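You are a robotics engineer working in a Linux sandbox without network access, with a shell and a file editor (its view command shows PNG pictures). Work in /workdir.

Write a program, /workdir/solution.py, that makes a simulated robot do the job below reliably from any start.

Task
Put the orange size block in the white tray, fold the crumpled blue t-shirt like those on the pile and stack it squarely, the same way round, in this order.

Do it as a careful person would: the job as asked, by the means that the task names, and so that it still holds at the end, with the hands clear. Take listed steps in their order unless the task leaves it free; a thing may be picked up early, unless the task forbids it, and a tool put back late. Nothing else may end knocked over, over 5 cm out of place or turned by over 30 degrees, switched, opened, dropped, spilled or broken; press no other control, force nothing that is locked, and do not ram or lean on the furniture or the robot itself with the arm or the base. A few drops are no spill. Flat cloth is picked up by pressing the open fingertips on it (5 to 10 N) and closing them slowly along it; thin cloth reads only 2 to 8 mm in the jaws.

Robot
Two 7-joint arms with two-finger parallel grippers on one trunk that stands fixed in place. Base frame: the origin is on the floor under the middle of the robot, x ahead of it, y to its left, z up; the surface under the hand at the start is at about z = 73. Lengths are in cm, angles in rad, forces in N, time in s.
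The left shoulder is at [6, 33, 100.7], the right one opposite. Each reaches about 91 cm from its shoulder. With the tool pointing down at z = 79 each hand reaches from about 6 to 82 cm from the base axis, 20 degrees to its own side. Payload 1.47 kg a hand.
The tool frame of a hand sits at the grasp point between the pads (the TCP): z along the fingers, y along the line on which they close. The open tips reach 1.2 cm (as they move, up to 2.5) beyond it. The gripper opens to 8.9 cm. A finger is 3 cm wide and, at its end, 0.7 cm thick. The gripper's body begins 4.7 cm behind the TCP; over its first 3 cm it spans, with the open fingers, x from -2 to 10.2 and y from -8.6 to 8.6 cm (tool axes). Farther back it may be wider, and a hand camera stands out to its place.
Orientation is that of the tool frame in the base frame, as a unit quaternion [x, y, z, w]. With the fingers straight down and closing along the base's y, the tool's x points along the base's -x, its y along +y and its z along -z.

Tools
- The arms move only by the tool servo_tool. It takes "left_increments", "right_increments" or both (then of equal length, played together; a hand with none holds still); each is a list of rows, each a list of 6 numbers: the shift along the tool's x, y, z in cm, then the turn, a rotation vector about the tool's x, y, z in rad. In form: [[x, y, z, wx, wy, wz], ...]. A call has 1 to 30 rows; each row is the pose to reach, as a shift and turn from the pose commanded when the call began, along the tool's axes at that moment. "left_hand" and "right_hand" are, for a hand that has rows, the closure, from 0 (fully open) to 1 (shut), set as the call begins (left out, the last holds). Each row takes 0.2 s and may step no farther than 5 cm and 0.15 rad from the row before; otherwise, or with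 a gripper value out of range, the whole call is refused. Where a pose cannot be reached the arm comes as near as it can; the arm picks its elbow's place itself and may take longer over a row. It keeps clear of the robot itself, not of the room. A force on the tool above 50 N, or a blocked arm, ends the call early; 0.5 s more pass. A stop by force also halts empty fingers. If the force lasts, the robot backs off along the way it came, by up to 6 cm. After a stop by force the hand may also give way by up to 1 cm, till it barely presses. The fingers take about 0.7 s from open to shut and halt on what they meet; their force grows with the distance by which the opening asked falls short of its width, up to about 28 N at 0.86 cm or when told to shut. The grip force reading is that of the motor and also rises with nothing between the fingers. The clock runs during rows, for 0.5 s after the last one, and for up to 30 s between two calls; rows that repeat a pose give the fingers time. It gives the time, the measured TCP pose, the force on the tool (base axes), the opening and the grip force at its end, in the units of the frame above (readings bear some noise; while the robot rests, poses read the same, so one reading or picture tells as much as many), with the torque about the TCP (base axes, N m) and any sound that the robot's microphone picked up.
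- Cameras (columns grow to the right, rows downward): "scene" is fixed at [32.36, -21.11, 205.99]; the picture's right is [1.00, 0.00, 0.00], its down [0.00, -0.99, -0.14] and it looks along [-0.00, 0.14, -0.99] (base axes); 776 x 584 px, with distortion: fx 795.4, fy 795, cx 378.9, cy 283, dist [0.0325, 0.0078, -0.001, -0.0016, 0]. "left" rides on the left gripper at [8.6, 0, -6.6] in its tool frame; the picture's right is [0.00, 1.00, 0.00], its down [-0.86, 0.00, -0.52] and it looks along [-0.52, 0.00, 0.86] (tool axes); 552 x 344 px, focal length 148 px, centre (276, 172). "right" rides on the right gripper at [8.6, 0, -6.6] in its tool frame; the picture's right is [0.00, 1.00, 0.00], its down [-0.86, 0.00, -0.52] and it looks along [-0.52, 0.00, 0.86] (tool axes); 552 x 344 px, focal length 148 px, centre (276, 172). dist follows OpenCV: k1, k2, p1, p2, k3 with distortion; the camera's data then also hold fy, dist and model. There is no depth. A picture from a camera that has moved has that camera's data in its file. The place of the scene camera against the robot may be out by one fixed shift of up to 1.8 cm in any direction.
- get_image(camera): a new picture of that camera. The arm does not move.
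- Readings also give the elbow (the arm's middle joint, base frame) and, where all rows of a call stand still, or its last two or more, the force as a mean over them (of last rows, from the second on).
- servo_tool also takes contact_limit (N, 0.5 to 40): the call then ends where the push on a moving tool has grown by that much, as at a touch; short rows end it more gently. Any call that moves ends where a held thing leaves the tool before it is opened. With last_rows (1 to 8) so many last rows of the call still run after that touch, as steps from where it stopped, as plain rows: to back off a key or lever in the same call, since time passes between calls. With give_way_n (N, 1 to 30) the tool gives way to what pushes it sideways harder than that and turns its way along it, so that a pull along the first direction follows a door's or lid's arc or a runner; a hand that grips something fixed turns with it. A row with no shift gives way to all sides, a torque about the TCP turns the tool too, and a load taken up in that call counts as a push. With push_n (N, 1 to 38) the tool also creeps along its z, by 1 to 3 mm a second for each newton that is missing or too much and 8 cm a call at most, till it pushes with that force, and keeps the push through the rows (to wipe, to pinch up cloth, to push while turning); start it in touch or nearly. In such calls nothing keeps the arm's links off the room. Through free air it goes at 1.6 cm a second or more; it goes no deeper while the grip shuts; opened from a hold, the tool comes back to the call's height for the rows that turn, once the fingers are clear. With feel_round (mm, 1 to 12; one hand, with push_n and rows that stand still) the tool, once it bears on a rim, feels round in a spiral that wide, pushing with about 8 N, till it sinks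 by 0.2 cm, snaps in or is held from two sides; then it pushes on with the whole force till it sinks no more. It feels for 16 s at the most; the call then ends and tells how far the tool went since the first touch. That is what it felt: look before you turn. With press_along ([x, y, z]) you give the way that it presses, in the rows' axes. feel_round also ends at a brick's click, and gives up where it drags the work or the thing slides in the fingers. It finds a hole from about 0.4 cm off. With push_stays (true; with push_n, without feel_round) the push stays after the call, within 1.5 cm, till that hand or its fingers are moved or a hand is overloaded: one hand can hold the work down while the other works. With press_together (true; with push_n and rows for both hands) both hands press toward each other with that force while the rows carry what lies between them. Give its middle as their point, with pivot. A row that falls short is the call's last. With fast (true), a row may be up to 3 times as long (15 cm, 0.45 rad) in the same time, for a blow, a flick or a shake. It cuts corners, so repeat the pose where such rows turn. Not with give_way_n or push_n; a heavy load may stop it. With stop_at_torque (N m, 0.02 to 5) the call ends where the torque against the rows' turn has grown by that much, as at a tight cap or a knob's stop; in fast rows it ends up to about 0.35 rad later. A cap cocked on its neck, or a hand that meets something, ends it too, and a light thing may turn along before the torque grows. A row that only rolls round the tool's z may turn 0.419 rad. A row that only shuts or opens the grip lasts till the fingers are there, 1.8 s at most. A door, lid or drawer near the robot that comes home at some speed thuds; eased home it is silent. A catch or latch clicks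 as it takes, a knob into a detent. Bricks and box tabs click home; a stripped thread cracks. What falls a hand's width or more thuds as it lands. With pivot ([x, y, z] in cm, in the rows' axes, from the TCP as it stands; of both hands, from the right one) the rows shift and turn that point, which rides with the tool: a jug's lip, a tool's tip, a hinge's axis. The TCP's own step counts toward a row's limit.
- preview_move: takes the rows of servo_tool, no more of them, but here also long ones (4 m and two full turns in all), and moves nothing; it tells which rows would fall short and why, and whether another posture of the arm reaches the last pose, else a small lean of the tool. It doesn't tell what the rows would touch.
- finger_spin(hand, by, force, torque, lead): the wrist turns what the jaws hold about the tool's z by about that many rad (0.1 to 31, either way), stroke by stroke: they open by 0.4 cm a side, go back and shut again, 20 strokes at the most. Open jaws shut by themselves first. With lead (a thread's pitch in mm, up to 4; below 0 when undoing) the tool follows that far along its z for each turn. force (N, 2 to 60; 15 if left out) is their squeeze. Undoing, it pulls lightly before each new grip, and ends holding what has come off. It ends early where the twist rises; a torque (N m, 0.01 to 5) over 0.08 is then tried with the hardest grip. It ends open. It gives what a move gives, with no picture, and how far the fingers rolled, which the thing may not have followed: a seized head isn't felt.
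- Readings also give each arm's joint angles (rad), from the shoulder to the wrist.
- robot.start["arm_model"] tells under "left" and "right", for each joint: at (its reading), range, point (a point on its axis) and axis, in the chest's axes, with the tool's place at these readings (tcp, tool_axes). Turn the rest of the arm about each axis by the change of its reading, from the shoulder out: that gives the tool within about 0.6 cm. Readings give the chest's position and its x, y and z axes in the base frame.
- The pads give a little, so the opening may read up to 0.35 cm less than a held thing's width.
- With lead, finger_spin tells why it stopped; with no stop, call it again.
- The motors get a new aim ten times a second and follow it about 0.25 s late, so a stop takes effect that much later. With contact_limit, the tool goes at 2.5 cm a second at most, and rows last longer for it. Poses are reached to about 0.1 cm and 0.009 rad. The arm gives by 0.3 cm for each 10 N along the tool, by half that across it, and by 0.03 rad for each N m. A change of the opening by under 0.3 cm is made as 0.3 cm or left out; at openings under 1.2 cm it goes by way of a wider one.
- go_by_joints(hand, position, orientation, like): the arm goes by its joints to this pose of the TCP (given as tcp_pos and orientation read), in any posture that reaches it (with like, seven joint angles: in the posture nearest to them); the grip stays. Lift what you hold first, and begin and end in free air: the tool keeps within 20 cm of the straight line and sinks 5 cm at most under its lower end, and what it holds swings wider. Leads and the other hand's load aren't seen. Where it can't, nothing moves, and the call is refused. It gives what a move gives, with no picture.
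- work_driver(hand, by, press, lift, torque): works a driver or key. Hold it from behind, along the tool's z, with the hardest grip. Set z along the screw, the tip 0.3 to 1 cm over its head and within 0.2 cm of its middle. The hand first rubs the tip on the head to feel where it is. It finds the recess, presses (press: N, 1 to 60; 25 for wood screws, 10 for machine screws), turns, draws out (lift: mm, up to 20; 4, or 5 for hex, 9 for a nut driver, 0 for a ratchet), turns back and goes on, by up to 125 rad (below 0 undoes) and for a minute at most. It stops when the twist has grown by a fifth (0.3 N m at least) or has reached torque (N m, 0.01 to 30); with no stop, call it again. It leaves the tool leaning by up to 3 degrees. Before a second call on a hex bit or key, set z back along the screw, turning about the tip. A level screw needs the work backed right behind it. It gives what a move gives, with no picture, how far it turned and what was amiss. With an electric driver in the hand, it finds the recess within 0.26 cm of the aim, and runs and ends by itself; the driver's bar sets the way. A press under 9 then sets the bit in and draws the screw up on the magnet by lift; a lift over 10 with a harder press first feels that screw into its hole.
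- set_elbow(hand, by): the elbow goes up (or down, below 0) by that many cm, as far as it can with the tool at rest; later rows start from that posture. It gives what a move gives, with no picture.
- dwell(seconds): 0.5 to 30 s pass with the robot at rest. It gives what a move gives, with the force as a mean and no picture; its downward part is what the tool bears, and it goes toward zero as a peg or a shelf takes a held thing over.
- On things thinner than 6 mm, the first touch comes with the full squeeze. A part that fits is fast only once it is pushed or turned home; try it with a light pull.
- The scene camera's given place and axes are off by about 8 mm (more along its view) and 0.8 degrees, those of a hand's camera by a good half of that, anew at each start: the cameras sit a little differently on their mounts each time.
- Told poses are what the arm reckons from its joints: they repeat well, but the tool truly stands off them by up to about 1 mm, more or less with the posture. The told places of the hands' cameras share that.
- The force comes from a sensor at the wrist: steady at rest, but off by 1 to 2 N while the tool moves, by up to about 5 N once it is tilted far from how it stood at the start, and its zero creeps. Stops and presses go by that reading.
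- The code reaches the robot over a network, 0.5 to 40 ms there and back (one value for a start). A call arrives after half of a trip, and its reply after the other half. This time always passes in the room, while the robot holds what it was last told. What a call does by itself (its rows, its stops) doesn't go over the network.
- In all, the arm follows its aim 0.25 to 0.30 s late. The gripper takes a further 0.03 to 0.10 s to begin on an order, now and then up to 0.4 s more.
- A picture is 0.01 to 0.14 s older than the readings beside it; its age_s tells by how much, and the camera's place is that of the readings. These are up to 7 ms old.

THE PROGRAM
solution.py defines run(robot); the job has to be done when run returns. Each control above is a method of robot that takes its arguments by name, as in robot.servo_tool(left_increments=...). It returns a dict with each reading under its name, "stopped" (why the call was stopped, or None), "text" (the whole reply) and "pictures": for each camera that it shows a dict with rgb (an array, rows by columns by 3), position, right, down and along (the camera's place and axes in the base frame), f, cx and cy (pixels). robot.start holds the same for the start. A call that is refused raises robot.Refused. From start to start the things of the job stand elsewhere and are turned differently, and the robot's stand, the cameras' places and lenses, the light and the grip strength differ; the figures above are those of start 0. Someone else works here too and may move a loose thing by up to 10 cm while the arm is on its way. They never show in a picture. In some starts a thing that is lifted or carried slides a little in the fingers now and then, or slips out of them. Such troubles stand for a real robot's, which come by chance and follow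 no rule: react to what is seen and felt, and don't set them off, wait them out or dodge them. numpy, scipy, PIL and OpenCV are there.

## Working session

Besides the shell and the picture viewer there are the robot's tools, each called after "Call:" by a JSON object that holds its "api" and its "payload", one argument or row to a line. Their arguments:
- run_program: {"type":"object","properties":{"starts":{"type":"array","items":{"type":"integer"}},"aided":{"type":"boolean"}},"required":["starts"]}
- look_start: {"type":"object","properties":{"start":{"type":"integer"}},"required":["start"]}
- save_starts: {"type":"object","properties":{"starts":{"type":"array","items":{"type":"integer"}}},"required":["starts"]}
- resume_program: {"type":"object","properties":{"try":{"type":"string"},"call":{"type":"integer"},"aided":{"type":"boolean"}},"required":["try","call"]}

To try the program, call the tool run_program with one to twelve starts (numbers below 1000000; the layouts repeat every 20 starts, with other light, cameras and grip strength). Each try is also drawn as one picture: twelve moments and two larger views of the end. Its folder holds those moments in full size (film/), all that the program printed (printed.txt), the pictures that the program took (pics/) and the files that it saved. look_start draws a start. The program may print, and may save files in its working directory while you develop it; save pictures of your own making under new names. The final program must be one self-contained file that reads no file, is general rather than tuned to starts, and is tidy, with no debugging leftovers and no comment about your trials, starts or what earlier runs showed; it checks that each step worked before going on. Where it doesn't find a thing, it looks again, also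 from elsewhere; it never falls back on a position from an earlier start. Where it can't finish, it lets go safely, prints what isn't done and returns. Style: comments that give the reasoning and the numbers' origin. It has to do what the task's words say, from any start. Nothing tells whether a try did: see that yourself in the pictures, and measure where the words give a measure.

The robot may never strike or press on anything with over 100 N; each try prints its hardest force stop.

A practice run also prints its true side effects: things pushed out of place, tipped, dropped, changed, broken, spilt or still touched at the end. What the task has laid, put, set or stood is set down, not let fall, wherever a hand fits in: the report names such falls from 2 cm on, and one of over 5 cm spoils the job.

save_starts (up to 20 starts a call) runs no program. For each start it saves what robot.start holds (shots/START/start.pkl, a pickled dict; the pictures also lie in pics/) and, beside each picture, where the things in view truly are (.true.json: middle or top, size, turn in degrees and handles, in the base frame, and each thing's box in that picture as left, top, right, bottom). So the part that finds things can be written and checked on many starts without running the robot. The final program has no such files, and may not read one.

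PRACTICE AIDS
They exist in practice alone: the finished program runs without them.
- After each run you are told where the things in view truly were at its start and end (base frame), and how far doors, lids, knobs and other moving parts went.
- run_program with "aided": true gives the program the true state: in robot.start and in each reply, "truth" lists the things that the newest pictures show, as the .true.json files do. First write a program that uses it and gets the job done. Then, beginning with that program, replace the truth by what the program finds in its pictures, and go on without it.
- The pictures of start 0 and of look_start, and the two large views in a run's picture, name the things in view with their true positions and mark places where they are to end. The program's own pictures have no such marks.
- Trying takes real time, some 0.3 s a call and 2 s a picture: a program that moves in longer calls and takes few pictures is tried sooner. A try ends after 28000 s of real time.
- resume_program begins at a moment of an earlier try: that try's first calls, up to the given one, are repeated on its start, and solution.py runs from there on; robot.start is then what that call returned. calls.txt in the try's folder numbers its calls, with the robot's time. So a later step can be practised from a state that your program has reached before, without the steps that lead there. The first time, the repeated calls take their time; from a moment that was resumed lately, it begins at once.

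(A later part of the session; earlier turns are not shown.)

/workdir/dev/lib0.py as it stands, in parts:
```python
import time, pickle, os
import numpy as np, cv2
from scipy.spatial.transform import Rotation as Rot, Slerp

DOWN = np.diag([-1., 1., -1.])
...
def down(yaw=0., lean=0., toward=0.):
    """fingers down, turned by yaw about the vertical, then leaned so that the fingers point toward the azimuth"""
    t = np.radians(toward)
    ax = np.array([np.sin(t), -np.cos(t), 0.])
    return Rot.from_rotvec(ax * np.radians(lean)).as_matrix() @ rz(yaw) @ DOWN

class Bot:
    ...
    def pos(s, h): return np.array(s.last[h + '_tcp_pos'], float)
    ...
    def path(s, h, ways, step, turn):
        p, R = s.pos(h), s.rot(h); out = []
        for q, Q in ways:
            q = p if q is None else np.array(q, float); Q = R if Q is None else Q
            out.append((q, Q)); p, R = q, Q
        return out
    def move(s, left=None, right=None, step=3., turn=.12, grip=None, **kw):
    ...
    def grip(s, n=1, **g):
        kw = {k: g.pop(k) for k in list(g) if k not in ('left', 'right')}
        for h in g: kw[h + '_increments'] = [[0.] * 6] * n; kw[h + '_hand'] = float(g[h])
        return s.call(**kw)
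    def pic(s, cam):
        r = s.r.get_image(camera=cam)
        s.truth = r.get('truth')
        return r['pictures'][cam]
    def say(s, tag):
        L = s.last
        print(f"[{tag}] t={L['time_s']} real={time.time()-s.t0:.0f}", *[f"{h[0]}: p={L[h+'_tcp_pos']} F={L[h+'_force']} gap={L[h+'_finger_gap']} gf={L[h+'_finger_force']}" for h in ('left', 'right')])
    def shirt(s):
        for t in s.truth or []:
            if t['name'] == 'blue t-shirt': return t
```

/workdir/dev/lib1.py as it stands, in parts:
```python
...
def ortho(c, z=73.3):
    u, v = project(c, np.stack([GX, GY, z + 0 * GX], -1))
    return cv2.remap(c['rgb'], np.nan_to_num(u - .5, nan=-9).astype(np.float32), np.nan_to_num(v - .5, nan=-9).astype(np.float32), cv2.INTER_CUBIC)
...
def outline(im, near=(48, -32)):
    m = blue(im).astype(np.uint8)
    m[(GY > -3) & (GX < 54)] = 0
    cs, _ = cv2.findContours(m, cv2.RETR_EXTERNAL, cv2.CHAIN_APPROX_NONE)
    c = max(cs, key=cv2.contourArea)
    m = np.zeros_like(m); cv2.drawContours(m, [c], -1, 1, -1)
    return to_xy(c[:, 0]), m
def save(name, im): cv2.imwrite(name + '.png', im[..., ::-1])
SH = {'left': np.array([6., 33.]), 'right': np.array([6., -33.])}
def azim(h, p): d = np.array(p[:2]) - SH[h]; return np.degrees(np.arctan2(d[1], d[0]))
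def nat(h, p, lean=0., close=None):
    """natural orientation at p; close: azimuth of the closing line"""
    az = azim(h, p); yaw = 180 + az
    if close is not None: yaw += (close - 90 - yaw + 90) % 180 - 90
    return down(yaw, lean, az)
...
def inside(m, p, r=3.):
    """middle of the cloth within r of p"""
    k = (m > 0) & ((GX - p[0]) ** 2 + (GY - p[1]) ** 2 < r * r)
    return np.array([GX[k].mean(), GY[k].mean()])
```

Call:
{"api": "run_program", "payload": {
  "starts": [0,1,3,12],
  "aided": true
}}

```text
start 0: the program ran to its end; ended at 103 s after 58 calls; force stops 0; side effects: none; picture: runs/003_start0/film.png
truly, at the start (base frame, cm): orange size block middle [35.3, 10.0, 78.6], turned -87.0 degrees; team tee tray top [60.3, 10.2, 73.4], turned -90.0 degrees; blue t-shirt middle [48.0, -34.2, 76.2], its own corners (two of the hem, then the upper outer ends) [[47.1, -38.5, 73.1], [45.2, -33.6, 73.2], [46.8, -22.9, 73.1], [53.5, -38.0, 73.1]], the middle of its top edge [48.3, -30.7, 77.3], 20% lying open; folded blue t-shirt middle [39.9, 10.4, 76.1], turned -90.0 degrees; folded blue t-shirt middle [39.8, 9.5, 74.0], turned -93.0 degrees; white tray middle [60.3, 10.2, 74.1], turned -90.0 degrees
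truly, at the end (base frame, cm): orange size block middle [35.3, 10.0, 78.6], turned -87.0 degrees; team tee tray top [60.3, 10.2, 73.4], turned -90.0 degrees; blue t-shirt middle [38.3, -35.4, 74.4], its own corners (two of the hem, then the upper outer ends) [[32.0, -50.4, 73.6], [52.1, -37.5, 73.2], [31.0, -9.7, 73.8], [31.8, -52.5, 74.2]], the middle of its top edge [36.8, -31.1, 73.2], 37% lying open; folded blue t-shirt middle [39.9, 10.4, 76.1], turned -90.0 degrees; folded blue t-shirt middle [39.8, 9.5, 74.0], turned -93.0 degrees; white tray middle [60.3, 10.2, 74.1], turned -90.0 degrees
104.96] F=[0.1, 0.1, 0.3] gap=8.88 gf=0.0
{'name': 'blue t-shirt', 'centre': [48.2, -24.3, 111.7], 'corners': [[58.6, -23.6, 98.9], [43.8, -16.4, 105.3], [37.6, -27.3, 111.5], [53.2, -29.2, 97.0]], 'top_z': 137.0, 'own_corners': [[48.7, -22.2, 89.0], [43.9, -17.5, 105.0], [45.9, -23.5, 133.1], [48.0, -26.2, 93.4]], 'lies_open': 0.11, 'neck': [39.0, -26.5, 116.5]}
[B laid] t=81.7 real=336 l: p=[45.05, -3.11, 96.92] F=[0.0, 0.1, -0.1] gap=0.37 gf=27.8 r: p=[50.12, -45.05, 104.96] F=[0.1, -0.3, 0.4] gap=8.88 gf=0.0
{'name': 'blue t-shirt', 'centre': [45.8, -14.4, 79.5], 'corners': [[55.3, -19.8, 73.3], [48.3, -3.8, 96.2], [35.5, -12.8, 76.9], [45.1, -31.7, 74.1]], 'top_z': 99.2, 'own_corners': [[45.8, -29.9, 73.2], [47.4, -11.6, 73.2], [46.3, -4.5, 95.1], [45.8, -29.6, 75.5]], 'lies_open': 0.26, 'neck': [36.8, -10.3, 80.4]}
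[C over] t=85.6 real=363 l: p=[45.06, -3.16, 96.95] F=[0.2, 0.0, -0.3] gap=0.37 gf=27.8 r: p=[45.38, -29.45, 76.42] F=[0.1, -0.5, 0.3] gap=3.96 gf=0.1
[C pressed] t=87.0 real=372 l: p=[45.05, -3.15, 96.95] F=[0.1, -0.1, -0.1] gap=0.37 gf=28.2 r: p=[45.4, -29.44, 75.84] F=[-0.3, 0.0, 4.1] gap=3.96 gf=0.1
[C shut] t=89.2 real=389 l: p=[45.05, -3.15, 96.95] F=[0.1, -0.1, -0.2] gap=0.37 gf=28.2 r: p=[45.51, -29.45, 75.87] F=[1.2, -0.3, 6.9] gap=0.71 gf=18.7
[C up] t=93.3 real=419 l: p=[55.09, -10.06, 111.94] F=[-0.2, 0.0, 0.0] gap=0.37 gf=28.4 r: p=[55.09, -49.77, 111.71] F=[0.2, 0.2, 0.1] gap=0.69 gf=18.5
{'name': 'blue t-shirt', 'centre': [58.5, -35.1, 105.8], 'corners': [[60.1, -52.3, 104.1], [57.7, -10.9, 109.8], [55.1, -10.2, 109.7], [56.3, -52.0, 108.3]], 'top_z': 113.2, 'own_corners': [[56.2, -50.2, 109.1], [59.2, -36.3, 90.7], [55.9, -10.9, 109.6], [55.3, -50.0, 110.1]], 'lies_open': 0.26, 'neck': [51.9, -31.7, 103.8]}
[C laid] t=97.4 real=451 l: p=[32.02, -9.93, 77.04] F=[0.2, -0.3, 0.2] gap=0.37 gf=28.3 r: p=[32.11, -50.15, 77.02] F=[0.0, 0.2, 1.1] gap=0.69 gf=18.2
  short left 4.2 [ 39.23  21.06 103.62] [ 40.  25. 105.]
  short right 5.4 [ 51.47 -35.73 108.88] [ 55. -33. 112.]
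[end] t=103.0 real=473 l: p=[39.23, 21.06, 103.62] F=[0.0, 0.0, 0.1] gap=5.36 gf=0.0 r: p=[51.47, -35.73, 108.88] F=[0.1, -0.1, 0.5] gap=5.31 gf=0.0
{'name': 'blue t-shirt', 'centre': [38.3, -35.4, 74.4], 'corners': [[44.9, -49.5, 73.3], [37.5, -14.1, 73.8], [31.0, -8.9, 73.6], [30.9, -52.9, 73.6]], 'top_z': 77.5, 'own_corners': [[32.0, -50.4, 73.6], [52.1, -37.5, 73.2], [31.0, -9.7, 73.8], [31.8, -52.5, 74.2]], 'lies_open': 0.37, 'neck': [36.8, -31.1, 73.2]}

start 1: the program ran to its end; ended at 60 s after 32 calls; force stops 0; side effects: none; picture: runs/003_start1/film.png
truly, at the start (base frame, cm): orange size block middle [34.5, 7.4, 78.6], turned -88.0 degrees; team tee tray top [60.3, 10.2, 73.4], turned -90.0 degrees; blue t-shirt middle [47.5, -31.4, 76.2], its own corners (two of the hem, then the upper outer ends) [[48.5, -27.1, 73.1], [50.4, -32.0, 73.2], [48.7, -42.7, 73.1], [42.1, -27.6, 73.1]], the middle of its top edge [47.3, -34.9, 77.3], 19% lying open; folded blue t-shirt middle [39.1, 7.7, 76.1], turned -91.0 degrees; folded blue t-shirt middle [39.0, 6.7, 74.0], turned -94.0 degrees; white tray middle [60.3, 10.2, 74.1], turned -90.0 degrees
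truly, at the end (base frame, cm): orange size block middle [34.5, 7.4, 78.6], turned -88.0 degrees; team tee tray top [60.3, 10.2, 73.4], turned -90.0 degrees; blue t-shirt middle [44.4, -31.0, 74.1], its own corners (two of the hem, then the upper outer ends) [[49.6, -25.1, 73.2], [32.1, -14.1, 73.1], [62.1, -20.7, 73.1], [31.8, -48.2, 73.7]], the middle of its top edge [54.7, -44.2, 73.2], 58% lying open; folded blue t-shirt middle [39.1, 7.7, 76.1], turned -91.0 degrees; folded blue t-shirt middle [39.0, 6.7, 74.0], turned -94.0 degrees; white tray middle [60.3, 10.2, 74.1], turned -90.0 degrees
, -60.05, 104.92] F=[-0.4, 1.5, -0.5] gap=8.88 gf=0.1
{'name': 'blue t-shirt', 'centre': [47.5, -26.0, 114.8], 'corners': [[56.4, -23.1, 97.7], [42.1, -18.4, 108.1], [36.8, -24.0, 114.3], [50.4, -32.7, 97.0]], 'top_z': 137.5, 'own_corners': [[46.5, -21.1, 116.6], [46.8, -24.1, 134.3], [42.5, -19.3, 106.9], [44.1, -31.1, 95.3]], 'lies_open': 0.13, 'neck': [52.7, -23.8, 99.4]}
[B laid] t=40.2 real=291 l: p=[44.89, -3.01, 90.73] F=[0.7, 0.0, 0.3] gap=0.64 gf=10.9 r: p=[49.91, -45.19, 105.02] F=[-0.2, 0.2, 0.0] gap=8.88 gf=0.2
{'name': 'blue t-shirt', 'centre': [48.1, -18.6, 78.2], 'corners': [[55.7, -32.4, 74.5], [49.0, -4.1, 89.6], [44.7, -3.1, 89.4], [41.5, -37.8, 74.4]], 'top_z': 93.3, 'own_corners': [[47.7, -9.7, 73.5], [47.1, -4.9, 90.1], [46.9, -14.2, 73.1], [43.1, -36.6, 73.4]], 'lies_open': 0.28, 'neck': [54.2, -28.9, 73.2]}
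[C over] t=43.8 real=320 l: p=[44.89, -3.01, 90.74] F=[0.5, -0.2, 0.4] gap=0.64 gf=10.8 r: p=[43.3, -36.72, 76.01] F=[0.2, 0.1, -0.2] gap=6.0 gf=0.1
[C pressed] t=45.2 real=330 l: p=[44.88, -3.0, 90.75] F=[0.7, -0.2, 0.3] gap=0.64 gf=11.5 r: p=[43.32, -36.62, 75.2] F=[-1.6, 0.4, 7.2] gap=6.12 gf=1.9
[C shut] t=48.4 real=354 l: p=[44.88, -3.0, 90.75] F=[0.6, 0.0, 0.3] gap=0.64 gf=11.5 r: p=[43.39, -36.67, 75.66] F=[-1.1, 1.2, 7.2] gap=0.48 gf=21.7
[C up] t=51.8 real=380 l: p=[54.99, -13.21, 112.03] F=[0.9, -0.2, 0.0] gap=0.6 gf=10.6 r: p=[54.97, -46.57, 111.84] F=[-0.4, 1.3, -0.9] gap=0.48 gf=21.9
{'name': 'blue t-shirt', 'centre': [58.7, -31.0, 101.0], 'corners': [[59.4, -49.3, 105.2], [58.8, -14.4, 111.6], [54.5, -13.0, 110.8], [57.6, -50.4, 108.2]], 'top_z': 113.6, 'own_corners': [[54.8, -25.5, 92.0], [57.1, -14.7, 110.4], [57.9, -20.4, 81.9], [55.9, -47.1, 110.6]], 'lies_open': 0.22, 'neck': [59.4, -44.1, 91.9]}
[C laid] t=55.1 real=407 l: p=[32.0, -13.22, 76.96] F=[0.2, -0.1, -0.1] gap=0.6 gf=10.9 r: p=[31.97, -46.89, 76.94] F=[0.3, 0.1, -0.1] gap=0.48 gf=21.3
  short left 4.0 [ 39.04  21.4  103.6 ] [ 40.  25. 105.]
  short right 5.2 [ 51.3  -35.27 109.13] [ 55. -33. 112.]
[end] t=59.7 real=424 l: p=[39.04, 21.4, 103.6] F=[0.0, 0.3, 0.1] gap=5.32 gf=0.1 r: p=[51.3, -35.27, 109.13] F=[0.5, 0.3, -0.1] gap=5.36 gf=0.0
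{'name': 'blue t-shirt', 'centre': [44.4, -31.0, 74.1], 'corners': [[59.9, -41.9, 73.2], [62.9, -19.0, 73.9], [30.2, -12.0, 74.7], [29.8, -48.0, 73.5]], 'top_z': 77.5, 'own_corners': [[49.6, -25.1, 73.2], [32.1, -14.1, 73.1], [62.1, -20.7, 73.1], [31.8, -48.2, 73.7]], 'lies_open': 0.58, 'neck': [54.7, -44.2, 73.2]}

start 3: the program ran to its end; ended at 57 s after 32 calls; force stops 0; side effects: none; picture: runs/003_start3/film.png
truly, at the start (base frame, cm): orange size block middle [34.9, 8.4, 78.6], turned -90.0 degrees; team tee tray top [60.3, 10.2, 73.4], turned -90.0 degrees; blue t-shirt middle [47.7, -33.7, 76.2], its own corners (two of the hem, then the upper outer ends) [[56.2, -32.3, 73.2], [48.5, -34.2, 73.1], [42.9, -23.9, 73.1], [53.4, -41.1, 73.1]], the middle of its top edge [38.7, -31.0, 73.2], 20% lying open; folded blue t-shirt middle [39.5, 8.6, 76.1], turned -93.0 degrees; folded blue t-shirt middle [39.3, 7.5, 74.0], turned -95.0 degrees; white tray middle [60.3, 10.2, 74.1], turned -90.0 degrees
truly, at the end (base frame, cm): orange size block middle [34.9, 8.4, 78.6], turned -90.0 degrees; team tee tray top [60.3, 10.2, 73.4], turned -90.0 degrees; blue t-shirt middle [40.9, -30.7, 73.9], its own corners (two of the hem, then the upper outer ends) [[53.3, -27.9, 74.7], [31.6, -7.5, 73.2], [58.6, -20.0, 73.1], [32.5, -50.0, 74.8]], the middle of its top edge [48.6, -43.6, 73.2], 56% lying open; folded blue t-shirt middle [39.5, 8.6, 76.1], turned -93.0 degrees; folded blue t-shirt middle [39.3, 7.5, 74.0], turned -95.0 degrees; white tray middle [60.3, 10.2, 74.1], turned -90.0 degrees
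2] [ 48.1  -18.08  85.79]
[B up] t=37.0 real=215 l: p=[45.0, -21.97, 134.93] F=[0.2, 0.2, 0.0] gap=0.32 gf=8.5 r: p=[40.12, -60.0, 104.98] F=[0.1, 0.4, 0.1] gap=8.87 gf=0.1
{'name': 'blue t-shirt', 'centre': [46.6, -25.4, 108.9], 'corners': [[52.9, -31.5, 91.2], [52.9, -17.0, 106.5], [42.0, -18.0, 105.1], [42.4, -35.2, 92.1]], 'top_z': 136.0, 'own_corners': [[44.3, -19.5, 108.5], [45.6, -23.1, 131.7], [43.6, -18.4, 103.9], [51.5, -30.9, 90.2]], 'lies_open': 0.14, 'neck': [47.5, -23.0, 92.8]}
[B laid] t=40.3 real=237 l: p=[44.85, -2.94, 95.82] F=[0.4, -0.1, 0.0] gap=0.29 gf=7.2 r: p=[50.01, -45.0, 105.05] F=[0.3, 0.3, -0.2] gap=8.87 gf=0.1
{'name': 'blue t-shirt', 'centre': [45.3, -19.7, 77.7], 'corners': [[51.4, -6.7, 74.1], [45.4, -3.4, 94.3], [38.4, -38.4, 74.8], [50.4, -39.5, 73.8]], 'top_z': 96.9, 'own_corners': [[47.9, -9.1, 73.2], [45.6, -3.8, 92.6], [45.3, -13.5, 73.1], [48.6, -38.3, 73.7]], 'lies_open': 0.32, 'neck': [48.7, -30.5, 73.2]}
[C over] t=42.8 real=251 l: p=[44.86, -2.93, 95.83] F=[0.2, 0.3, 0.5] gap=0.29 gf=7.1 r: p=[47.37, -38.31, 76.35] F=[-0.1, 0.7, -0.2] gap=4.0 gf=0.1
[C pressed] t=44.1 real=258 l: p=[44.84, -2.92, 95.83] F=[0.1, 0.2, 0.4] gap=0.29 gf=7.5 r: p=[47.47, -38.35, 75.61] F=[-1.8, 1.6, 9.3] gap=4.09 gf=1.0
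[C shut] t=46.7 real=281 l: p=[44.85, -2.93, 95.83] F=[0.2, 0.2, 0.3] gap=0.29 gf=7.0 r: p=[47.58, -38.35, 75.71] F=[-0.3, 0.5, 7.9] gap=0.36 gf=27.7
[C up] t=49.3 real=309 l: p=[55.03, -10.54, 112.03] F=[0.3, 0.3, 0.2] gap=0.29 gf=7.4 r: p=[54.98, -49.37, 111.66] F=[0.2, 0.7, -0.5] gap=0.36 gf=27.8
{'name': 'blue t-shirt', 'centre': [55.2, -31.5, 97.7], 'corners': [[58.3, -11.0, 109.0], [55.1, -10.4, 109.5], [53.1, -49.0, 108.6], [58.0, -50.5, 109.9]], 'top_z': 112.1, 'own_corners': [[59.3, -27.2, 87.2], [54.9, -10.6, 108.6], [57.3, -19.7, 80.7], [56.7, -50.0, 109.7]], 'lies_open': 0.21, 'neck': [55.5, -43.7, 88.1]}
[C laid] t=52.5 real=338 l: p=[32.17, -10.66, 76.93] F=[0.3, 0.4, 0.4] gap=0.29 gf=7.7 r: p=[32.0, -49.41, 76.93] F=[0.2, 0.1, 0.3] gap=0.36 gf=27.7
[end] t=57.2 real=355 l: p=[39.83, 24.99, 105.02] F=[-0.3, 0.0, 0.2] gap=5.33 gf=0.0 r: p=[54.99, -32.89, 111.92] F=[0.3, -0.2, -0.1] gap=5.36 gf=0.1
{'name': 'blue t-shirt', 'centre': [40.9, -30.7, 73.9], 'corners': [[58.9, -18.8, 73.8], [31.0, -7.6, 73.9], [30.7, -51.1, 73.1], [53.5, -41.4, 73.2]], 'top_z': 76.5, 'own_corners': [[53.3, -27.9, 74.7], [31.6, -7.5, 73.2], [58.6, -20.0, 73.1], [32.5, -50.0, 74.8]], 'lies_open': 0.56, 'neck': [48.6, -43.6, 73.2]}

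start 12: the program ran to its end; ended at 63 s after 32 calls; force stops 0; side effects: none; picture: runs/003_start12/film.png
truly, at the start (base frame, cm): orange size block middle [35.4, 9.1, 78.6], turned -89.0 degrees; team tee tray top [60.3, 10.2, 73.4], turned -90.0 degrees; blue t-shirt middle [47.9, -31.9, 76.2], its own corners (two of the hem, then the upper outer ends) [[39.4, -33.4, 73.2], [47.1, -31.5, 73.1], [52.7, -41.7, 73.1], [42.2, -24.5, 73.1]], the middle of its top edge [56.9, -34.7, 73.2], 21% lying open; folded blue t-shirt middle [40.1, 9.4, 76.1], turned -92.0 degrees; folded blue t-shirt middle [39.9, 8.3, 74.0], turned -94.0 degrees; white tray middle [60.3, 10.2, 74.1], turned -90.0 degrees
truly, at the end (base frame, cm): orange size block middle [35.4, 9.1, 78.6], turned -89.0 degrees; team tee tray top [60.3, 10.2, 73.4], turned -90.0 degrees; blue t-shirt middle [38.6, -33.7, 74.6], its own corners (two of the hem, then the upper outer ends) [[56.3, -33.0, 73.2], [37.5, -46.7, 73.9], [32.3, -49.3, 73.1], [31.1, -10.5, 73.7]], the middle of its top edge [38.6, -31.9, 73.2], 40% lying open; folded blue t-shirt middle [40.1, 9.4, 76.1], turned -92.0 degrees; folded blue t-shirt middle [39.9, 8.3, 74.0], turned -94.0 degrees; white tray middle [60.3, 10.2, 74.1], turned -90.0 degrees
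 85.72]
[B up] t=35.1 real=209 l: p=[44.93, -21.96, 134.9] F=[0.4, -0.6, -0.9] gap=0.52 gf=28.3 r: p=[39.92, -60.07, 104.88] F=[0.7, 0.3, -0.9] gap=8.87 gf=0.1
{'name': 'blue t-shirt', 'centre': [47.6, -25.1, 115.3], 'corners': [[54.4, -30.3, 101.5], [47.1, -15.3, 107.5], [41.1, -19.9, 102.2], [50.2, -34.9, 103.5]], 'top_z': 137.2, 'own_corners': [[51.6, -20.4, 108.2], [49.4, -22.1, 93.0], [49.1, -26.1, 95.7], [45.7, -23.1, 132.8]], 'lies_open': 0.12, 'neck': [40.7, -27.2, 117.4]}
[B laid] t=39.2 real=240 l: p=[44.84, -3.02, 93.12] F=[-0.1, -0.6, 0.0] gap=0.52 gf=27.3 r: p=[49.86, -45.04, 105.08] F=[0.3, 0.1, 0.4] gap=8.87 gf=0.1
{'name': 'blue t-shirt', 'centre': [47.7, -15.5, 79.2], 'corners': [[57.8, -29.7, 74.9], [47.9, -3.3, 93.0], [42.2, -3.3, 75.6], [47.0, -33.4, 73.9]], 'top_z': 95.5, 'own_corners': [[47.1, -8.9, 73.2], [49.4, -27.1, 73.1], [47.4, -31.9, 73.1], [45.8, -4.1, 91.0]], 'lies_open': 0.26, 'neck': [43.8, -8.9, 75.5]}
[C over] t=42.4 real=263 l: p=[44.84, -3.02, 93.12] F=[0.1, -0.5, -0.1] gap=0.52 gf=27.8 r: p=[47.68, -31.11, 75.99] F=[0.2, -0.2, 0.1] gap=6.0 gf=0.1
[C pressed] t=43.7 real=275 l: p=[44.83, -3.02, 93.12] F=[0.2, -0.5, -0.2] gap=0.52 gf=27.5 r: p=[47.7, -31.09, 75.35] F=[-1.6, -0.7, 7.4] gap=6.09 gf=2.0
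[C shut] t=49.8 real=341 l: p=[44.83, -3.02, 93.12] F=[0.2, -0.6, -0.3] gap=0.52 gf=27.8 r: p=[47.71, -31.04, 75.8] F=[-1.1, 0.2, 7.2] gap=0.72 gf=10.6
[C up] t=53.6 real=375 l: p=[54.92, -12.02, 112.0] F=[-0.1, -0.5, -0.4] gap=0.52 gf=28.2 r: p=[55.13, -47.99, 111.73] F=[0.4, 0.7, 0.0] gap=0.67 gf=8.6
{'name': 'blue t-shirt', 'centre': [58.0, -33.6, 107.2], 'corners': [[63.8, -50.4, 105.6], [58.3, -13.9, 111.3], [54.5, -11.0, 110.0], [53.9, -47.8, 112.0]], 'top_z': 114.2, 'own_corners': [[56.6, -31.6, 90.0], [58.8, -47.3, 108.3], [55.4, -48.1, 109.4], [55.4, -12.5, 109.5]], 'lies_open': 0.23, 'neck': [54.6, -31.1, 101.4]}
[C laid] t=57.5 real=408 l: p=[32.07, -11.87, 77.03] F=[0.4, -0.3, 0.0] gap=0.52 gf=27.9 r: p=[32.13, -48.0, 77.01] F=[0.2, 0.2, 0.1] gap=0.64 gf=8.5
[end] t=62.5 real=425 l: p=[40.24, 24.8, 105.01] F=[0.0, -0.1, 0.0] gap=5.37 gf=0.0 r: p=[54.97, -33.27, 111.97] F=[0.2, -0.3, 0.1] gap=5.28 gf=0.0
{'name': 'blue t-shirt', 'centre': [38.6, -33.7, 74.6], 'corners': [[44.3, -50.4, 73.9], [49.0, -24.6, 73.4], [31.1, -8.9, 74.1], [31.0, -50.2, 74.3]], 'top_z': 77.5, 'own_corners': [[56.3, -33.0, 73.2], [37.5, -46.7, 73.9], [32.3, -49.3, 73.1], [31.1, -10.5, 73.7]], 'lies_open': 0.4, 'neck': [38.6, -31.9, 73.2]}
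```

```bash
cd /workdir; ls runs
```

```text
002_start0
003_start0
003_start1
003_start12
003_start3
```

```bash
cd /workdir; grep touch runs/003_start0/printed.txt | cut -c1-110; grep -h "STOP\|short" runs/003_start*/printed.txt; ls runs/003_start1/pics | tr '\n' ' '
cat > dev/mont.py <<'EOF'
import sys,cv2,numpy as np,glob
def mont(files,cols,scale=1.,crop=None,out='/workdir/dev/a.png',label=True):
    ims=[]
    for f in files:
        im=cv2.imread(f) if isinstance(f,str) else f
        if im is None: im=np.zeros((50,50,3),np.uint8)
        if crop: im=im[crop[1]:crop[3],crop[0]:crop[2]]
        im=cv2.resize(im,None,fx=scale,fy=scale,interpolation=cv2.INTER_AREA if scale<1 else cv2.INTER_CUBIC)
        if label and isinstance(f,str): cv2.putText(im,f.split('runs/')[-1].replace('_start','s').replace('pics/','').replace('.png',''),(3,13),0,.45,(0,255,255),1)
        ims.append(im)
    H=max(i.shape[0] for i in ims); W=max(i.shape[1] for i in ims)
    rows=-(-len(ims)//cols); o=np.zeros((rows*H,cols*W,3),np.uint8)
    for k,i in enumerate(ims): o[k//cols*H:k//cols*H+i.shape[0],k%cols*W:k%cols*W+i.shape[1]]=i
    cv2.imwrite(out,o)
if __name__=='__main__':
    mont(sys.argv[3:],int(sys.argv[1]),float(sys.argv[2]))
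EOF
python3 dev/mont.py 4 0.5 $(for s in 0 1 3 12; do ls runs/003_start$s/pics/*scene.png | tail -4; done); python3 -c "
import sys; sys.path.insert(0,'dev')
from mont import *
mont([f'runs/003_start{s}/o3.png' for s in (0,1,3,12)],4,1.5,(20,100,260,380),'dev/b.png')"
```

```text
[touch 0.5] t=13.9 real=13 l: p=[44.93, -10.03, 75.49] F=[0.2, 0.0, 0.7] gap=0.53 gf=0.1 r: p=[55.02, -32.99, 
[touch 2] t=18.5 real=18 l: p=[44.98, -10.05, 75.51] F=[0.3, -0.1, 0.6] gap=2.05 gf=0.0 r: p=[55.02, -32.99, 1
[touch 3] t=23.1 real=23 l: p=[45.06, -9.96, 75.49] F=[0.0, 0.1, 0.8] gap=3.04 gf=0.1 r: p=[55.02, -32.99, 112
[touch 4] t=27.7 real=28 l: p=[44.96, -10.04, 75.42] F=[0.2, -0.2, 0.7] gap=4.05 gf=0.0 r: p=[55.02, -32.99, 1
[touch 5] t=32.4 real=32 l: p=[45.05, -10.0, 75.28] F=[0.0, 0.2, 0.5] gap=5.04 gf=0.1 r: p=[55.02, -32.99, 112
[touch 6] t=37.3 real=37 l: p=[45.01, -9.97, 75.1] F=[0.1, 0.1, 0.5] gap=6.05 gf=0.0 r: p=[55.02, -32.99, 112.
[touch 7] t=41.9 real=42 l: p=[44.95, -10.01, 74.86] F=[0.0, 0.1, 0.5] gap=7.04 gf=0.5 r: p=[55.02, -32.99, 11
[touch 8.88] t=47.8 real=48 l: p=[45.01, -10.02, 74.22] F=[0.1, -0.1, 0.6] gap=8.88 gf=0.6 r: p=[55.02, -32.99
  STOP stopped in row 7 (left hand): the force on the tool changed by as much as was asked; the commanded pose now lies on the row's line, as far along as the tool got
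  STOP stopped in row 7 (left hand): the force on the tool changed by as much as was asked; the commanded pose now lies on the row's line, as far along as the tool got
  STOP stopped in row 8 (left hand): the force on the tool changed by as much as was asked; the commanded pose now lies on the row's line, as far along as the tool got
  STOP stopped in row 8 (left hand): the force on the tool changed by as much as was asked; the commanded pose now lies on the row's line, as far along as the tool got
  STOP stopped in row 8 (left hand): the force on the tool changed by as much as was asked; the commanded pose now lies on the row's line, as far along as the tool got
  STOP stopped in row 9 (left hand): the force on the tool changed by as much as was asked; the commanded pose now lies on the row's line, as far along as the tool got
  STOP stopped in row 10 (left hand): the force on the tool changed by as much as was asked; the commanded pose now lies on the row's line, as far along as the tool got
  STOP stopped in row 14 (left hand): the force on the tool changed by as much as was asked; the commanded pose now lies on the row's line, as far along as the tool got
  short left 0.6 [ 43.34 -26.28  85.09] [ 43.48 -26.34  85.66]
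  short left 4.2 [ 39.23  21.06 103.62] [ 40.  25. 105.]
  short right 5.4 [ 51.47 -35.73 108.88] [ 55. -33. 112.]
  short left 0.6 [ 52.95 -21.29  85.12] [ 53.11 -21.43  85.72]
  short left 4.0 [ 39.04  21.4  103.6 ] [ 40.  25. 105.]
  short right 5.2 [ 51.3  -35.27 109.13] [ 55. -33. 112.]
  short left 0.6 [ 41.7  -17.55  85.16] [ 41.8  -17.69  85.72]
  short right 0.5 [ 45.14 -21.81 129.54] [ 45. -22. 130.]
  short left 0.6 [ 48.04 -18.02  85.22] [ 48.1  -18.08  85.79]
000_left.json 000_left.png 000_right.json 000_right.png 000_scene.json 000_scene.png 004_right.json 004_right.png 010_scene.json 010_scene.png 011_left.json 011_left.png 013_scene.json 013_scene.png 014_left.json 014_left.png 022_scene.json 022_scene.png 023_right.json 023_right.png 025_scene.json 025_scene.png 026_right.json 026_right.png 032_scene.json 032_scene.png 037_scene.json 037_scene.png 038_right.json 038_right.png 
```

View /workdir/dev/a.png

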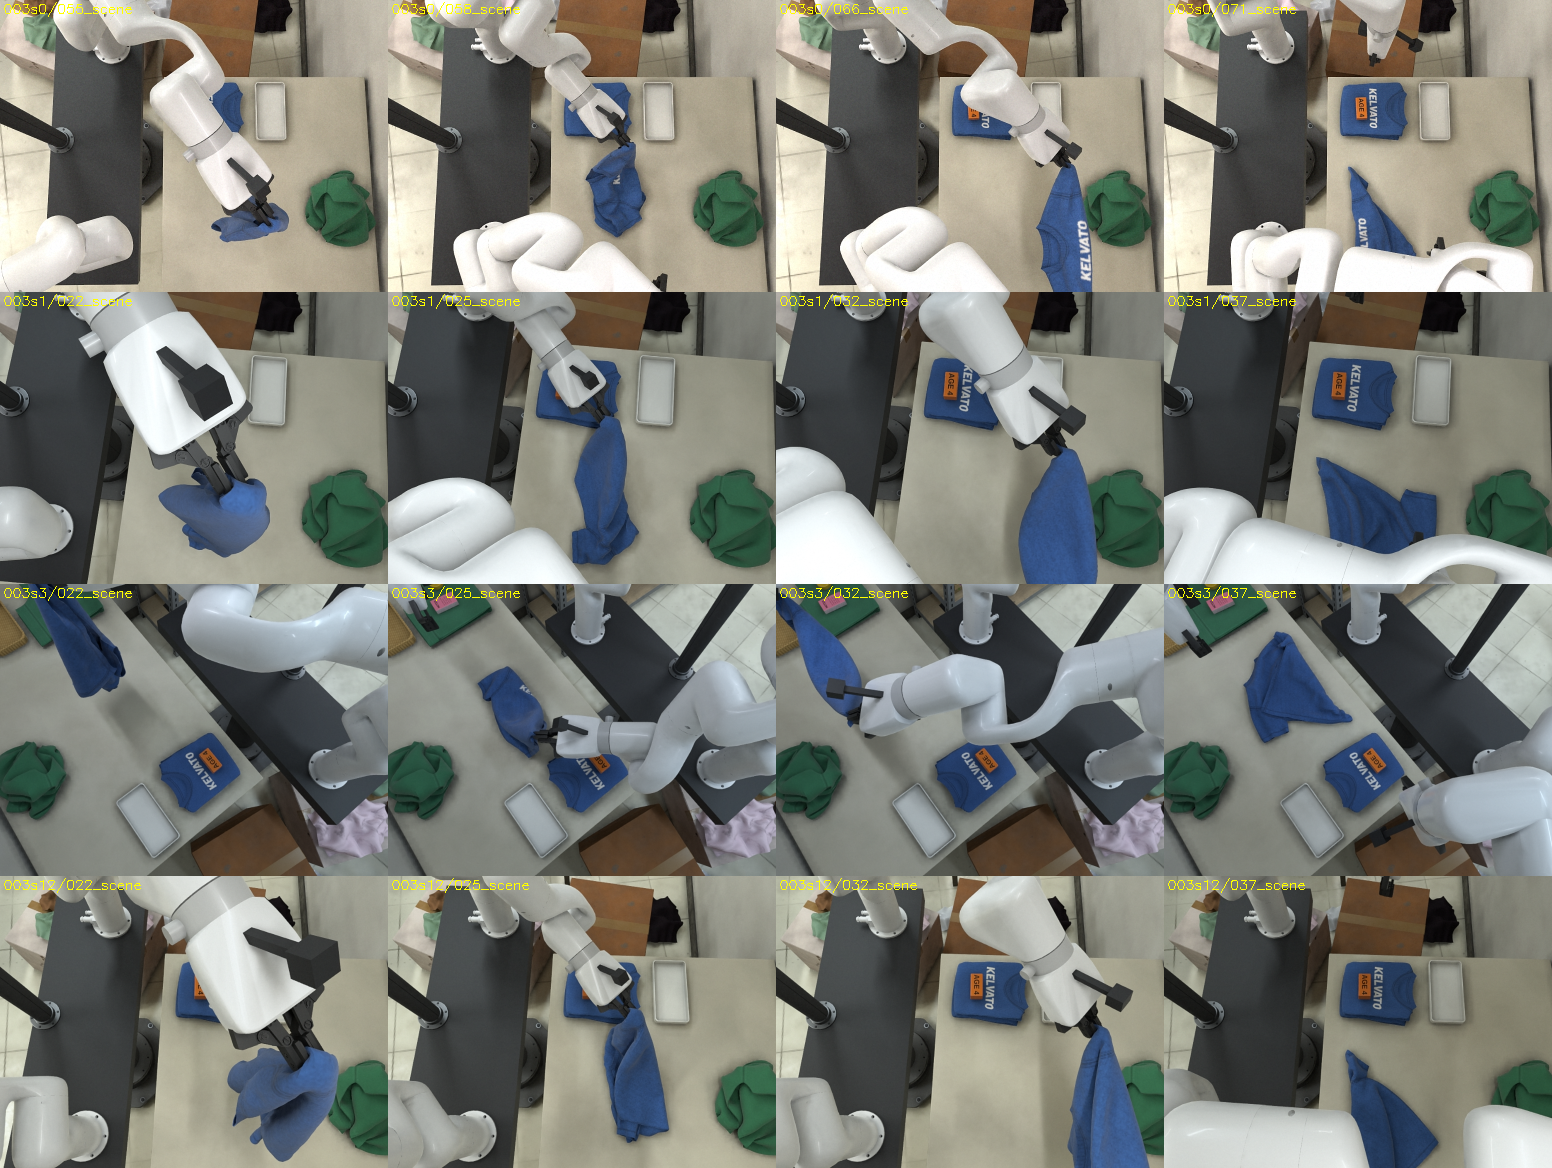

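View /workdir/dev/b.png

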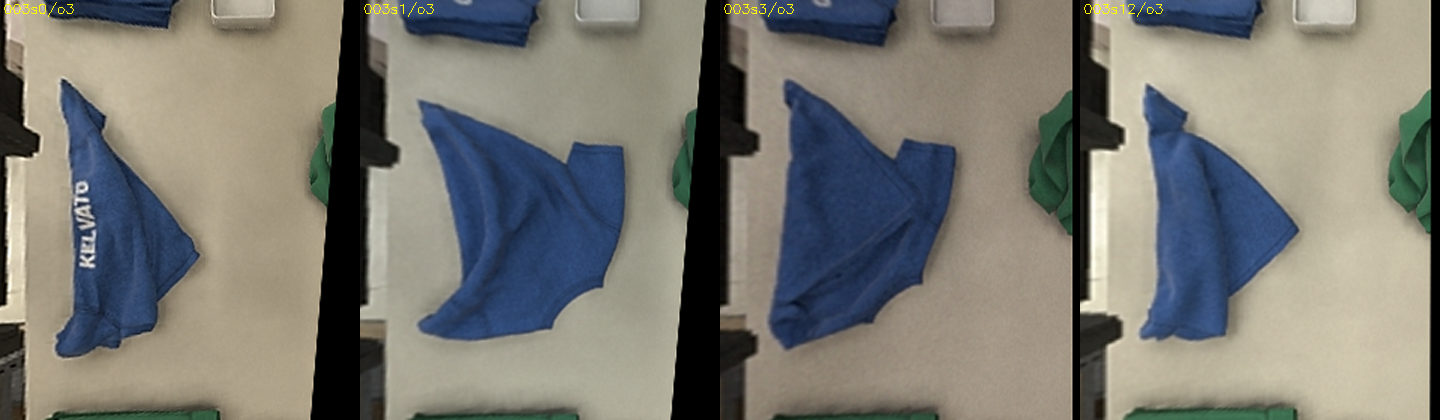

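```bash
cd /workdir/dev; python3 - <<'EOF'
s=open('lib0.py').read()
s=s.replace("import time, pickle, os","import time, pickle, os\n_print=print\ndef print(*a):\n    with open('log.txt','a') as f: _print(*a,file=f)")
open('lib0.py','w').write(s)
EOF
cat > lib2.py <<'EOF'
TABLE = 73.
TIPS = ([0.5, 3, 4, 5, 6, 7, 8.88], [2.5, 2.49, 2.42, 2.28, 2.1, 1.86, 1.22])
def lean_for(h, p, reach=61.):
    r = np.linalg.norm(np.array(p[:2]) - SH[h])
    for l in range(0, 91, 2):
        s, c = np.sin(np.radians(l)), np.cos(np.radians(l))
        if np.hypot(r - 24.7 * s - 7.6 * c, p[2] + 24.7 * c - 7.6 * s - 100.7) < reach: return l
    return 80
def ang(d): return np.degrees(np.arctan2(d[1], d[0]))
def yaw_for(h, p, close):
    yaw = 180 + azim(h, p)
    return yaw + (close - 90 - yaw + 90) % 180 - 90
def pose(h, p, yaw): return (np.array(p, float), down(yaw, lean_for(h, p), azim(h, p)))
def pinch2(b, pts, gap=4., force=7):
    """pts: hand -> (xy, closing azimuth)"""
    W = {}; yaws = {}
    for h, (xy, close) in pts.items():
        l = lean_for(h, [*xy, 75.5], 62); az = azim(h, xy)
        yaw = yaw_for(h, xy, close)
        off = (yaw - az) % 360 - 180
        if l > 0:
            if abs(off) > 40: yaw -= off - np.sign(off) * 40; off = np.sign(off) * 40
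            l = l / np.cos(np.radians(off))
        R = down(yaw, l, yaw - 180); yaws[h] = yaw
        P = np.array([*xy, TABLE]) - R[:, 2] * np.interp(gap, *TIPS) + [0, 0, 1.2 * np.sin(np.radians(l))]
        W[h] = [(P + [0, 0, 9], R), (P + [0, 0, .7], R)]
    g = {h: 1 - gap / 8.88 for h in pts}
    b.move(**W, step=4.5, turn=.14, grip=g); b.say('over')
    b.grip(n=3, **g, push_n=force); b.say('pressed')
    b.grip(n=2, **{h: 1 for h in pts}, push_n=force); b.say('shut')
    return yaws
LOOK = [55, -33, 112]
def look(b, name, up=True):
    W = dict(right=[(LOOK, nat('right', LOOK))], left=[([40, 18, 105], nat('left', [40, 18]))])
    if up:
        for h in W: W[h].insert(0, (b.pos(h) + [0, 0, 10], None))
    b.move(**W, step=4.5, turn=.14)
    im = ortho(b.pic('right')); save(name, im); s = b.shirt()
    if s: print(name, s['own_corners'], s['neck'], s['lies_open'], s['top_z'])
    return im, s
def hang_lay(b, yaws, pts, d, hang, yc=-30., xfar=66., xnear=29.):
    P = {h: b.pos(h) for h in yaws}
    turn = 90 - ang(P['left'] - P['right']); turn = (turn + 180) % 360 - 180
    mid = (P['left'] + P['right']) / 2; d0 = np.linalg.norm((P['left'] - P['right'])[:2]); a0 = 90 - turn
    def at(c, a, d, z, t):
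        u = np.array([np.cos(np.radians(a)), np.sin(np.radians(a))]) * d / 2
        return {'left': pose('left', [*(c + u), z], yaws['left'] + t), 'right': pose('right', [*(c - u), z], yaws['right'] + t)}
    ks = [at(mid[:2], a0, d0, 85, 0)]
    for f in (.33, .66, 1.):
        ks.append(at(mid[:2] + f * (np.array([50, yc]) - mid[:2]), a0 + f * turn, d0 + f * (d - d0), 85 + f * (TABLE + hang + 8 - 85), f * turn))
    b.move(**{h: [k[h] for k in ks] for h in yaws}, step=4, turn=.14, grip={h: 1 for h in yaws}); b.say('hang')
    b.pic('scene')
    ks = [at(np.array([xfar, yc]), 90, d, TABLE + hang + 8, turn)]
    for f in (.25, .5, .75, 1.):
        ks.append(at(np.array([xfar + f * (xnear - xfar), yc]), 90, d, 77 + (1 - f) * (TABLE + hang + 3 - 77), turn))
    b.move(**{h: [k[h] for k in ks] for h in yaws}, step=4, turn=.14); b.say('laid')
    b.grip(left=.5, right=.5)
EOF
cat > e3.py <<'EOF'
def run(robot):
    b = Bot(robot)
    im, s = look(b, 'o0', False); c, m = outline(im)
    C = np.array(s['own_corners'])[:, :2]
    pts = {}
    for h, i in (('left', 2), ('right', 3)):
        g = inside(m, C[i], 3.5); pts[h] = (g, ang(C[i] - inside(m, C[i], 8)) + 90)
    hang_lay(b, pinch2(b, pts), pts, 40, 36)
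    im, s = look(b, 'o1'); c, m = outline(im)
    C = np.array(s['own_corners'])[:, :2]
    o = np.argsort(-C[:2, 1])
    for h, i in (('left', o[0]), ('right', o[1])):
        g = inside(m, C[i], 3.5); pts[h] = (g, ang(C[i] - inside(m, C[i], 8)) + 90)
    hang_lay(b, pinch2(b, pts), pts, 26, 42, xfar=64)
    im, s = look(b, 'o2'); b.pic('scene')
EOF
cat lib0.py kin.py lib1.py lib2.py e3.py > ../solution.py
```

```text
(no output)
```

Call:
{"api": "resume_program", "payload": {
  "try": "003_start1",
  "call": 32,
  "aided": true
}}

```text
start 1: the program ran to its end; ended at 91 s after 21 calls; force stops 0; side effects: none; picture: runs/004_start1/film.png
truly, at the start (base frame, cm): orange size block middle [34.5, 7.4, 78.6], turned -88.0 degrees; team tee tray top [60.3, 10.2, 73.4], turned -90.0 degrees; blue t-shirt middle [47.5, -31.4, 76.2], its own corners (two of the hem, then the upper outer ends) [[48.5, -27.1, 73.1], [50.4, -32.0, 73.2], [48.7, -42.7, 73.1], [42.1, -27.6, 73.1]], the middle of its top edge [47.3, -34.9, 77.3], 19% lying open; folded blue t-shirt middle [39.1, 7.7, 76.1], turned -91.0 degrees; folded blue t-shirt middle [39.0, 6.7, 74.0], turned -94.0 degrees; white tray middle [60.3, 10.2, 74.1], turned -90.0 degrees
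truly, at the end (base frame, cm): orange size block middle [34.5, 7.4, 78.6], turned -88.0 degrees; team tee tray top [60.3, 10.2, 73.4], turned -90.0 degrees; blue t-shirt middle [52.4, -24.5, 75.0], its own corners (two of the hem, then the upper outer ends) [[49.0, -21.7, 73.8], [48.8, -13.4, 73.2], [51.3, -9.9, 73.5], [50.6, -47.4, 73.1]], the middle of its top edge [57.5, -23.7, 73.2], 29% lying open
```

```bash
cd /workdir; d=$(ls -d runs/* | tail -1); echo $d; cut -c1-200 $d/log.txt; python3 -c "
import sys,glob; sys.path.insert(0,'dev')
from mont import *
mont(sorted(glob.glob('$d/o*.png')),3,2,(20,100,260,380),'dev/b.png')"; python3 dev/mont.py 3 0.6 $(ls $d/pics/*scene.png | tail -3)
```

```text
runs/004_start1
  short left 1.8 [ 39.56  19.64 104.27] [ 40.  18. 105.]
  short right 5.1 [ 51.38 -35.09 109.12] [ 55. -33. 112.]
o0 [[49.6, -25.1, 73.2], [32.1, -14.1, 73.1], [62.1, -20.7, 73.1], [31.8, -48.2, 73.7]] [54.7, -44.2, 73.2] 0.58 77.5
[over] t=64.1 real=9 l: p=[61.1, -20.35, 76.25] F=[0.3, -0.2, -0.6] gap=4.04 gf=0.1 r: p=[33.18, -48.73, 76.16] F=[0.1, 0.3, 0.6] gap=3.96 gf=0.3
[pressed] t=65.3 real=25 l: p=[61.25, -20.81, 75.98] F=[-0.1, 1.7, 6.3] gap=4.08 gf=0.9 r: p=[33.21, -48.68, 75.86] F=[-0.3, 0.1, 4.9] gap=4.0 gf=0.3
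[shut] t=66.6 real=38 l: p=[61.19, -21.02, 76.07] F=[-1.2, 0.3, 7.2] gap=0.44 gf=22.0 r: p=[33.25, -48.67, 75.94] F=[-0.4, 1.0, 6.7] gap=0.48 gf=21.8
  short left 6.6 [ 52.12 -11.21 110.89] [ 50. -10. 117.]
  short right 8.7 [ 45.87 -50.45 109.35] [ 50. -50. 117.]
[hang] t=69.8 real=82 l: p=[52.12, -11.21, 110.89] F=[0.2, 0.2, 0.0] gap=0.44 gf=21.5 r: p=[45.87, -50.45, 109.35] F=[0.2, 0.2, -0.4] gap=0.44 gf=21.6
  short left 43.2 [ 54.42 -11.07 111.89] [ 29. -10.  77.]
  short right 36.8 [ 46.35 -50.38 109.43] [ 29. -50.  77.]
[laid] t=70.7 real=95 l: p=[54.42, -11.07, 111.89] F=[0.3, -0.3, -0.4] gap=0.44 gf=21.6 r: p=[46.35, -50.38, 109.43] F=[0.1, 0.4, -0.5] gap=0.44 gf=22.4
  short left 34.1 [ 54.49 -11.05 115.28] [ 40.  18. 105.]
  short right 19.6 [ 46.33 -50.4  109.62] [ 55. -33. 112.]
o1 [[49.0, -42.4, 73.2], [51.3, -19.3, 73.9], [57.4, -10.8, 73.7], [47.1, -53.8, 73.6]] [60.0, -35.1, 73.2] 0.37 78.9
[over] t=76.3 real=138 l: p=[50.32, -21.46, 76.56] F=[0.4, 0.3, 4.9] gap=4.04 gf=0.8 r: p=[49.13, -42.33, 76.41] F=[0.1, 1.2, 6.6] gap=4.0 gf=0.7
[pressed] t=77.5 real=153 l: p=[50.38, -21.43, 76.49] F=[1.0, -0.1, 6.0] gap=4.08 gf=1.0 r: p=[49.13, -42.33, 76.41] F=[-0.1, 1.3, 6.6] gap=4.0 gf=0.8
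[shut] t=83.3 real=263 l: p=[50.38, -21.55, 76.77] F=[1.4, -1.6, 7.3] gap=0.84 gf=19.0 r: p=[49.21, -42.24, 76.46] F=[1.0, 1.6, 7.2] gap=0.6 gf=8.1
  short left 13.7 [ 50.17 -18.81 109.47] [ 50. -17. 123.]
  short right 13.6 [ 49.56 -42.28 109.46] [ 50. -43. 123.]
[hang] t=86.2 real=303 l: p=[50.17, -18.81, 109.47] F=[0.2, -6.9, -0.7] gap=0.72 gf=16.7 r: p=[49.56, -42.28, 109.46] F=[0.6, 7.0, -0.1] gap=0.44 gf=21.9
  short left 42.3 [ 52.74 -18.6  111.97] [ 29. -17.  77.]
  short right 39.3 [ 50.16 -42.21 110.05] [ 29. -43.  77.]
[laid] t=87.0 real=316 l: p=[52.74, -18.6, 111.97] F=[-1.0, -8.2, -2.4] gap=0.72 gf=16.9 r: p=[50.16, -42.21, 110.05] F=[1.8, 8.7, 1.2] gap=0.44 gf=20.9
  short left 39.8 [ 53.06 -18.13 115.5 ] [ 40.  18. 105.]
  short right 10.4 [ 50.09 -41.95 110.23] [ 55. -33. 112.]
o2 [[49.0, -21.7, 73.8], [48.8, -13.4, 73.2], [51.3, -9.9, 73.5], [50.6, -47.4, 73.1]] [57.5, -23.7, 73.2] 0.29 79.6
```

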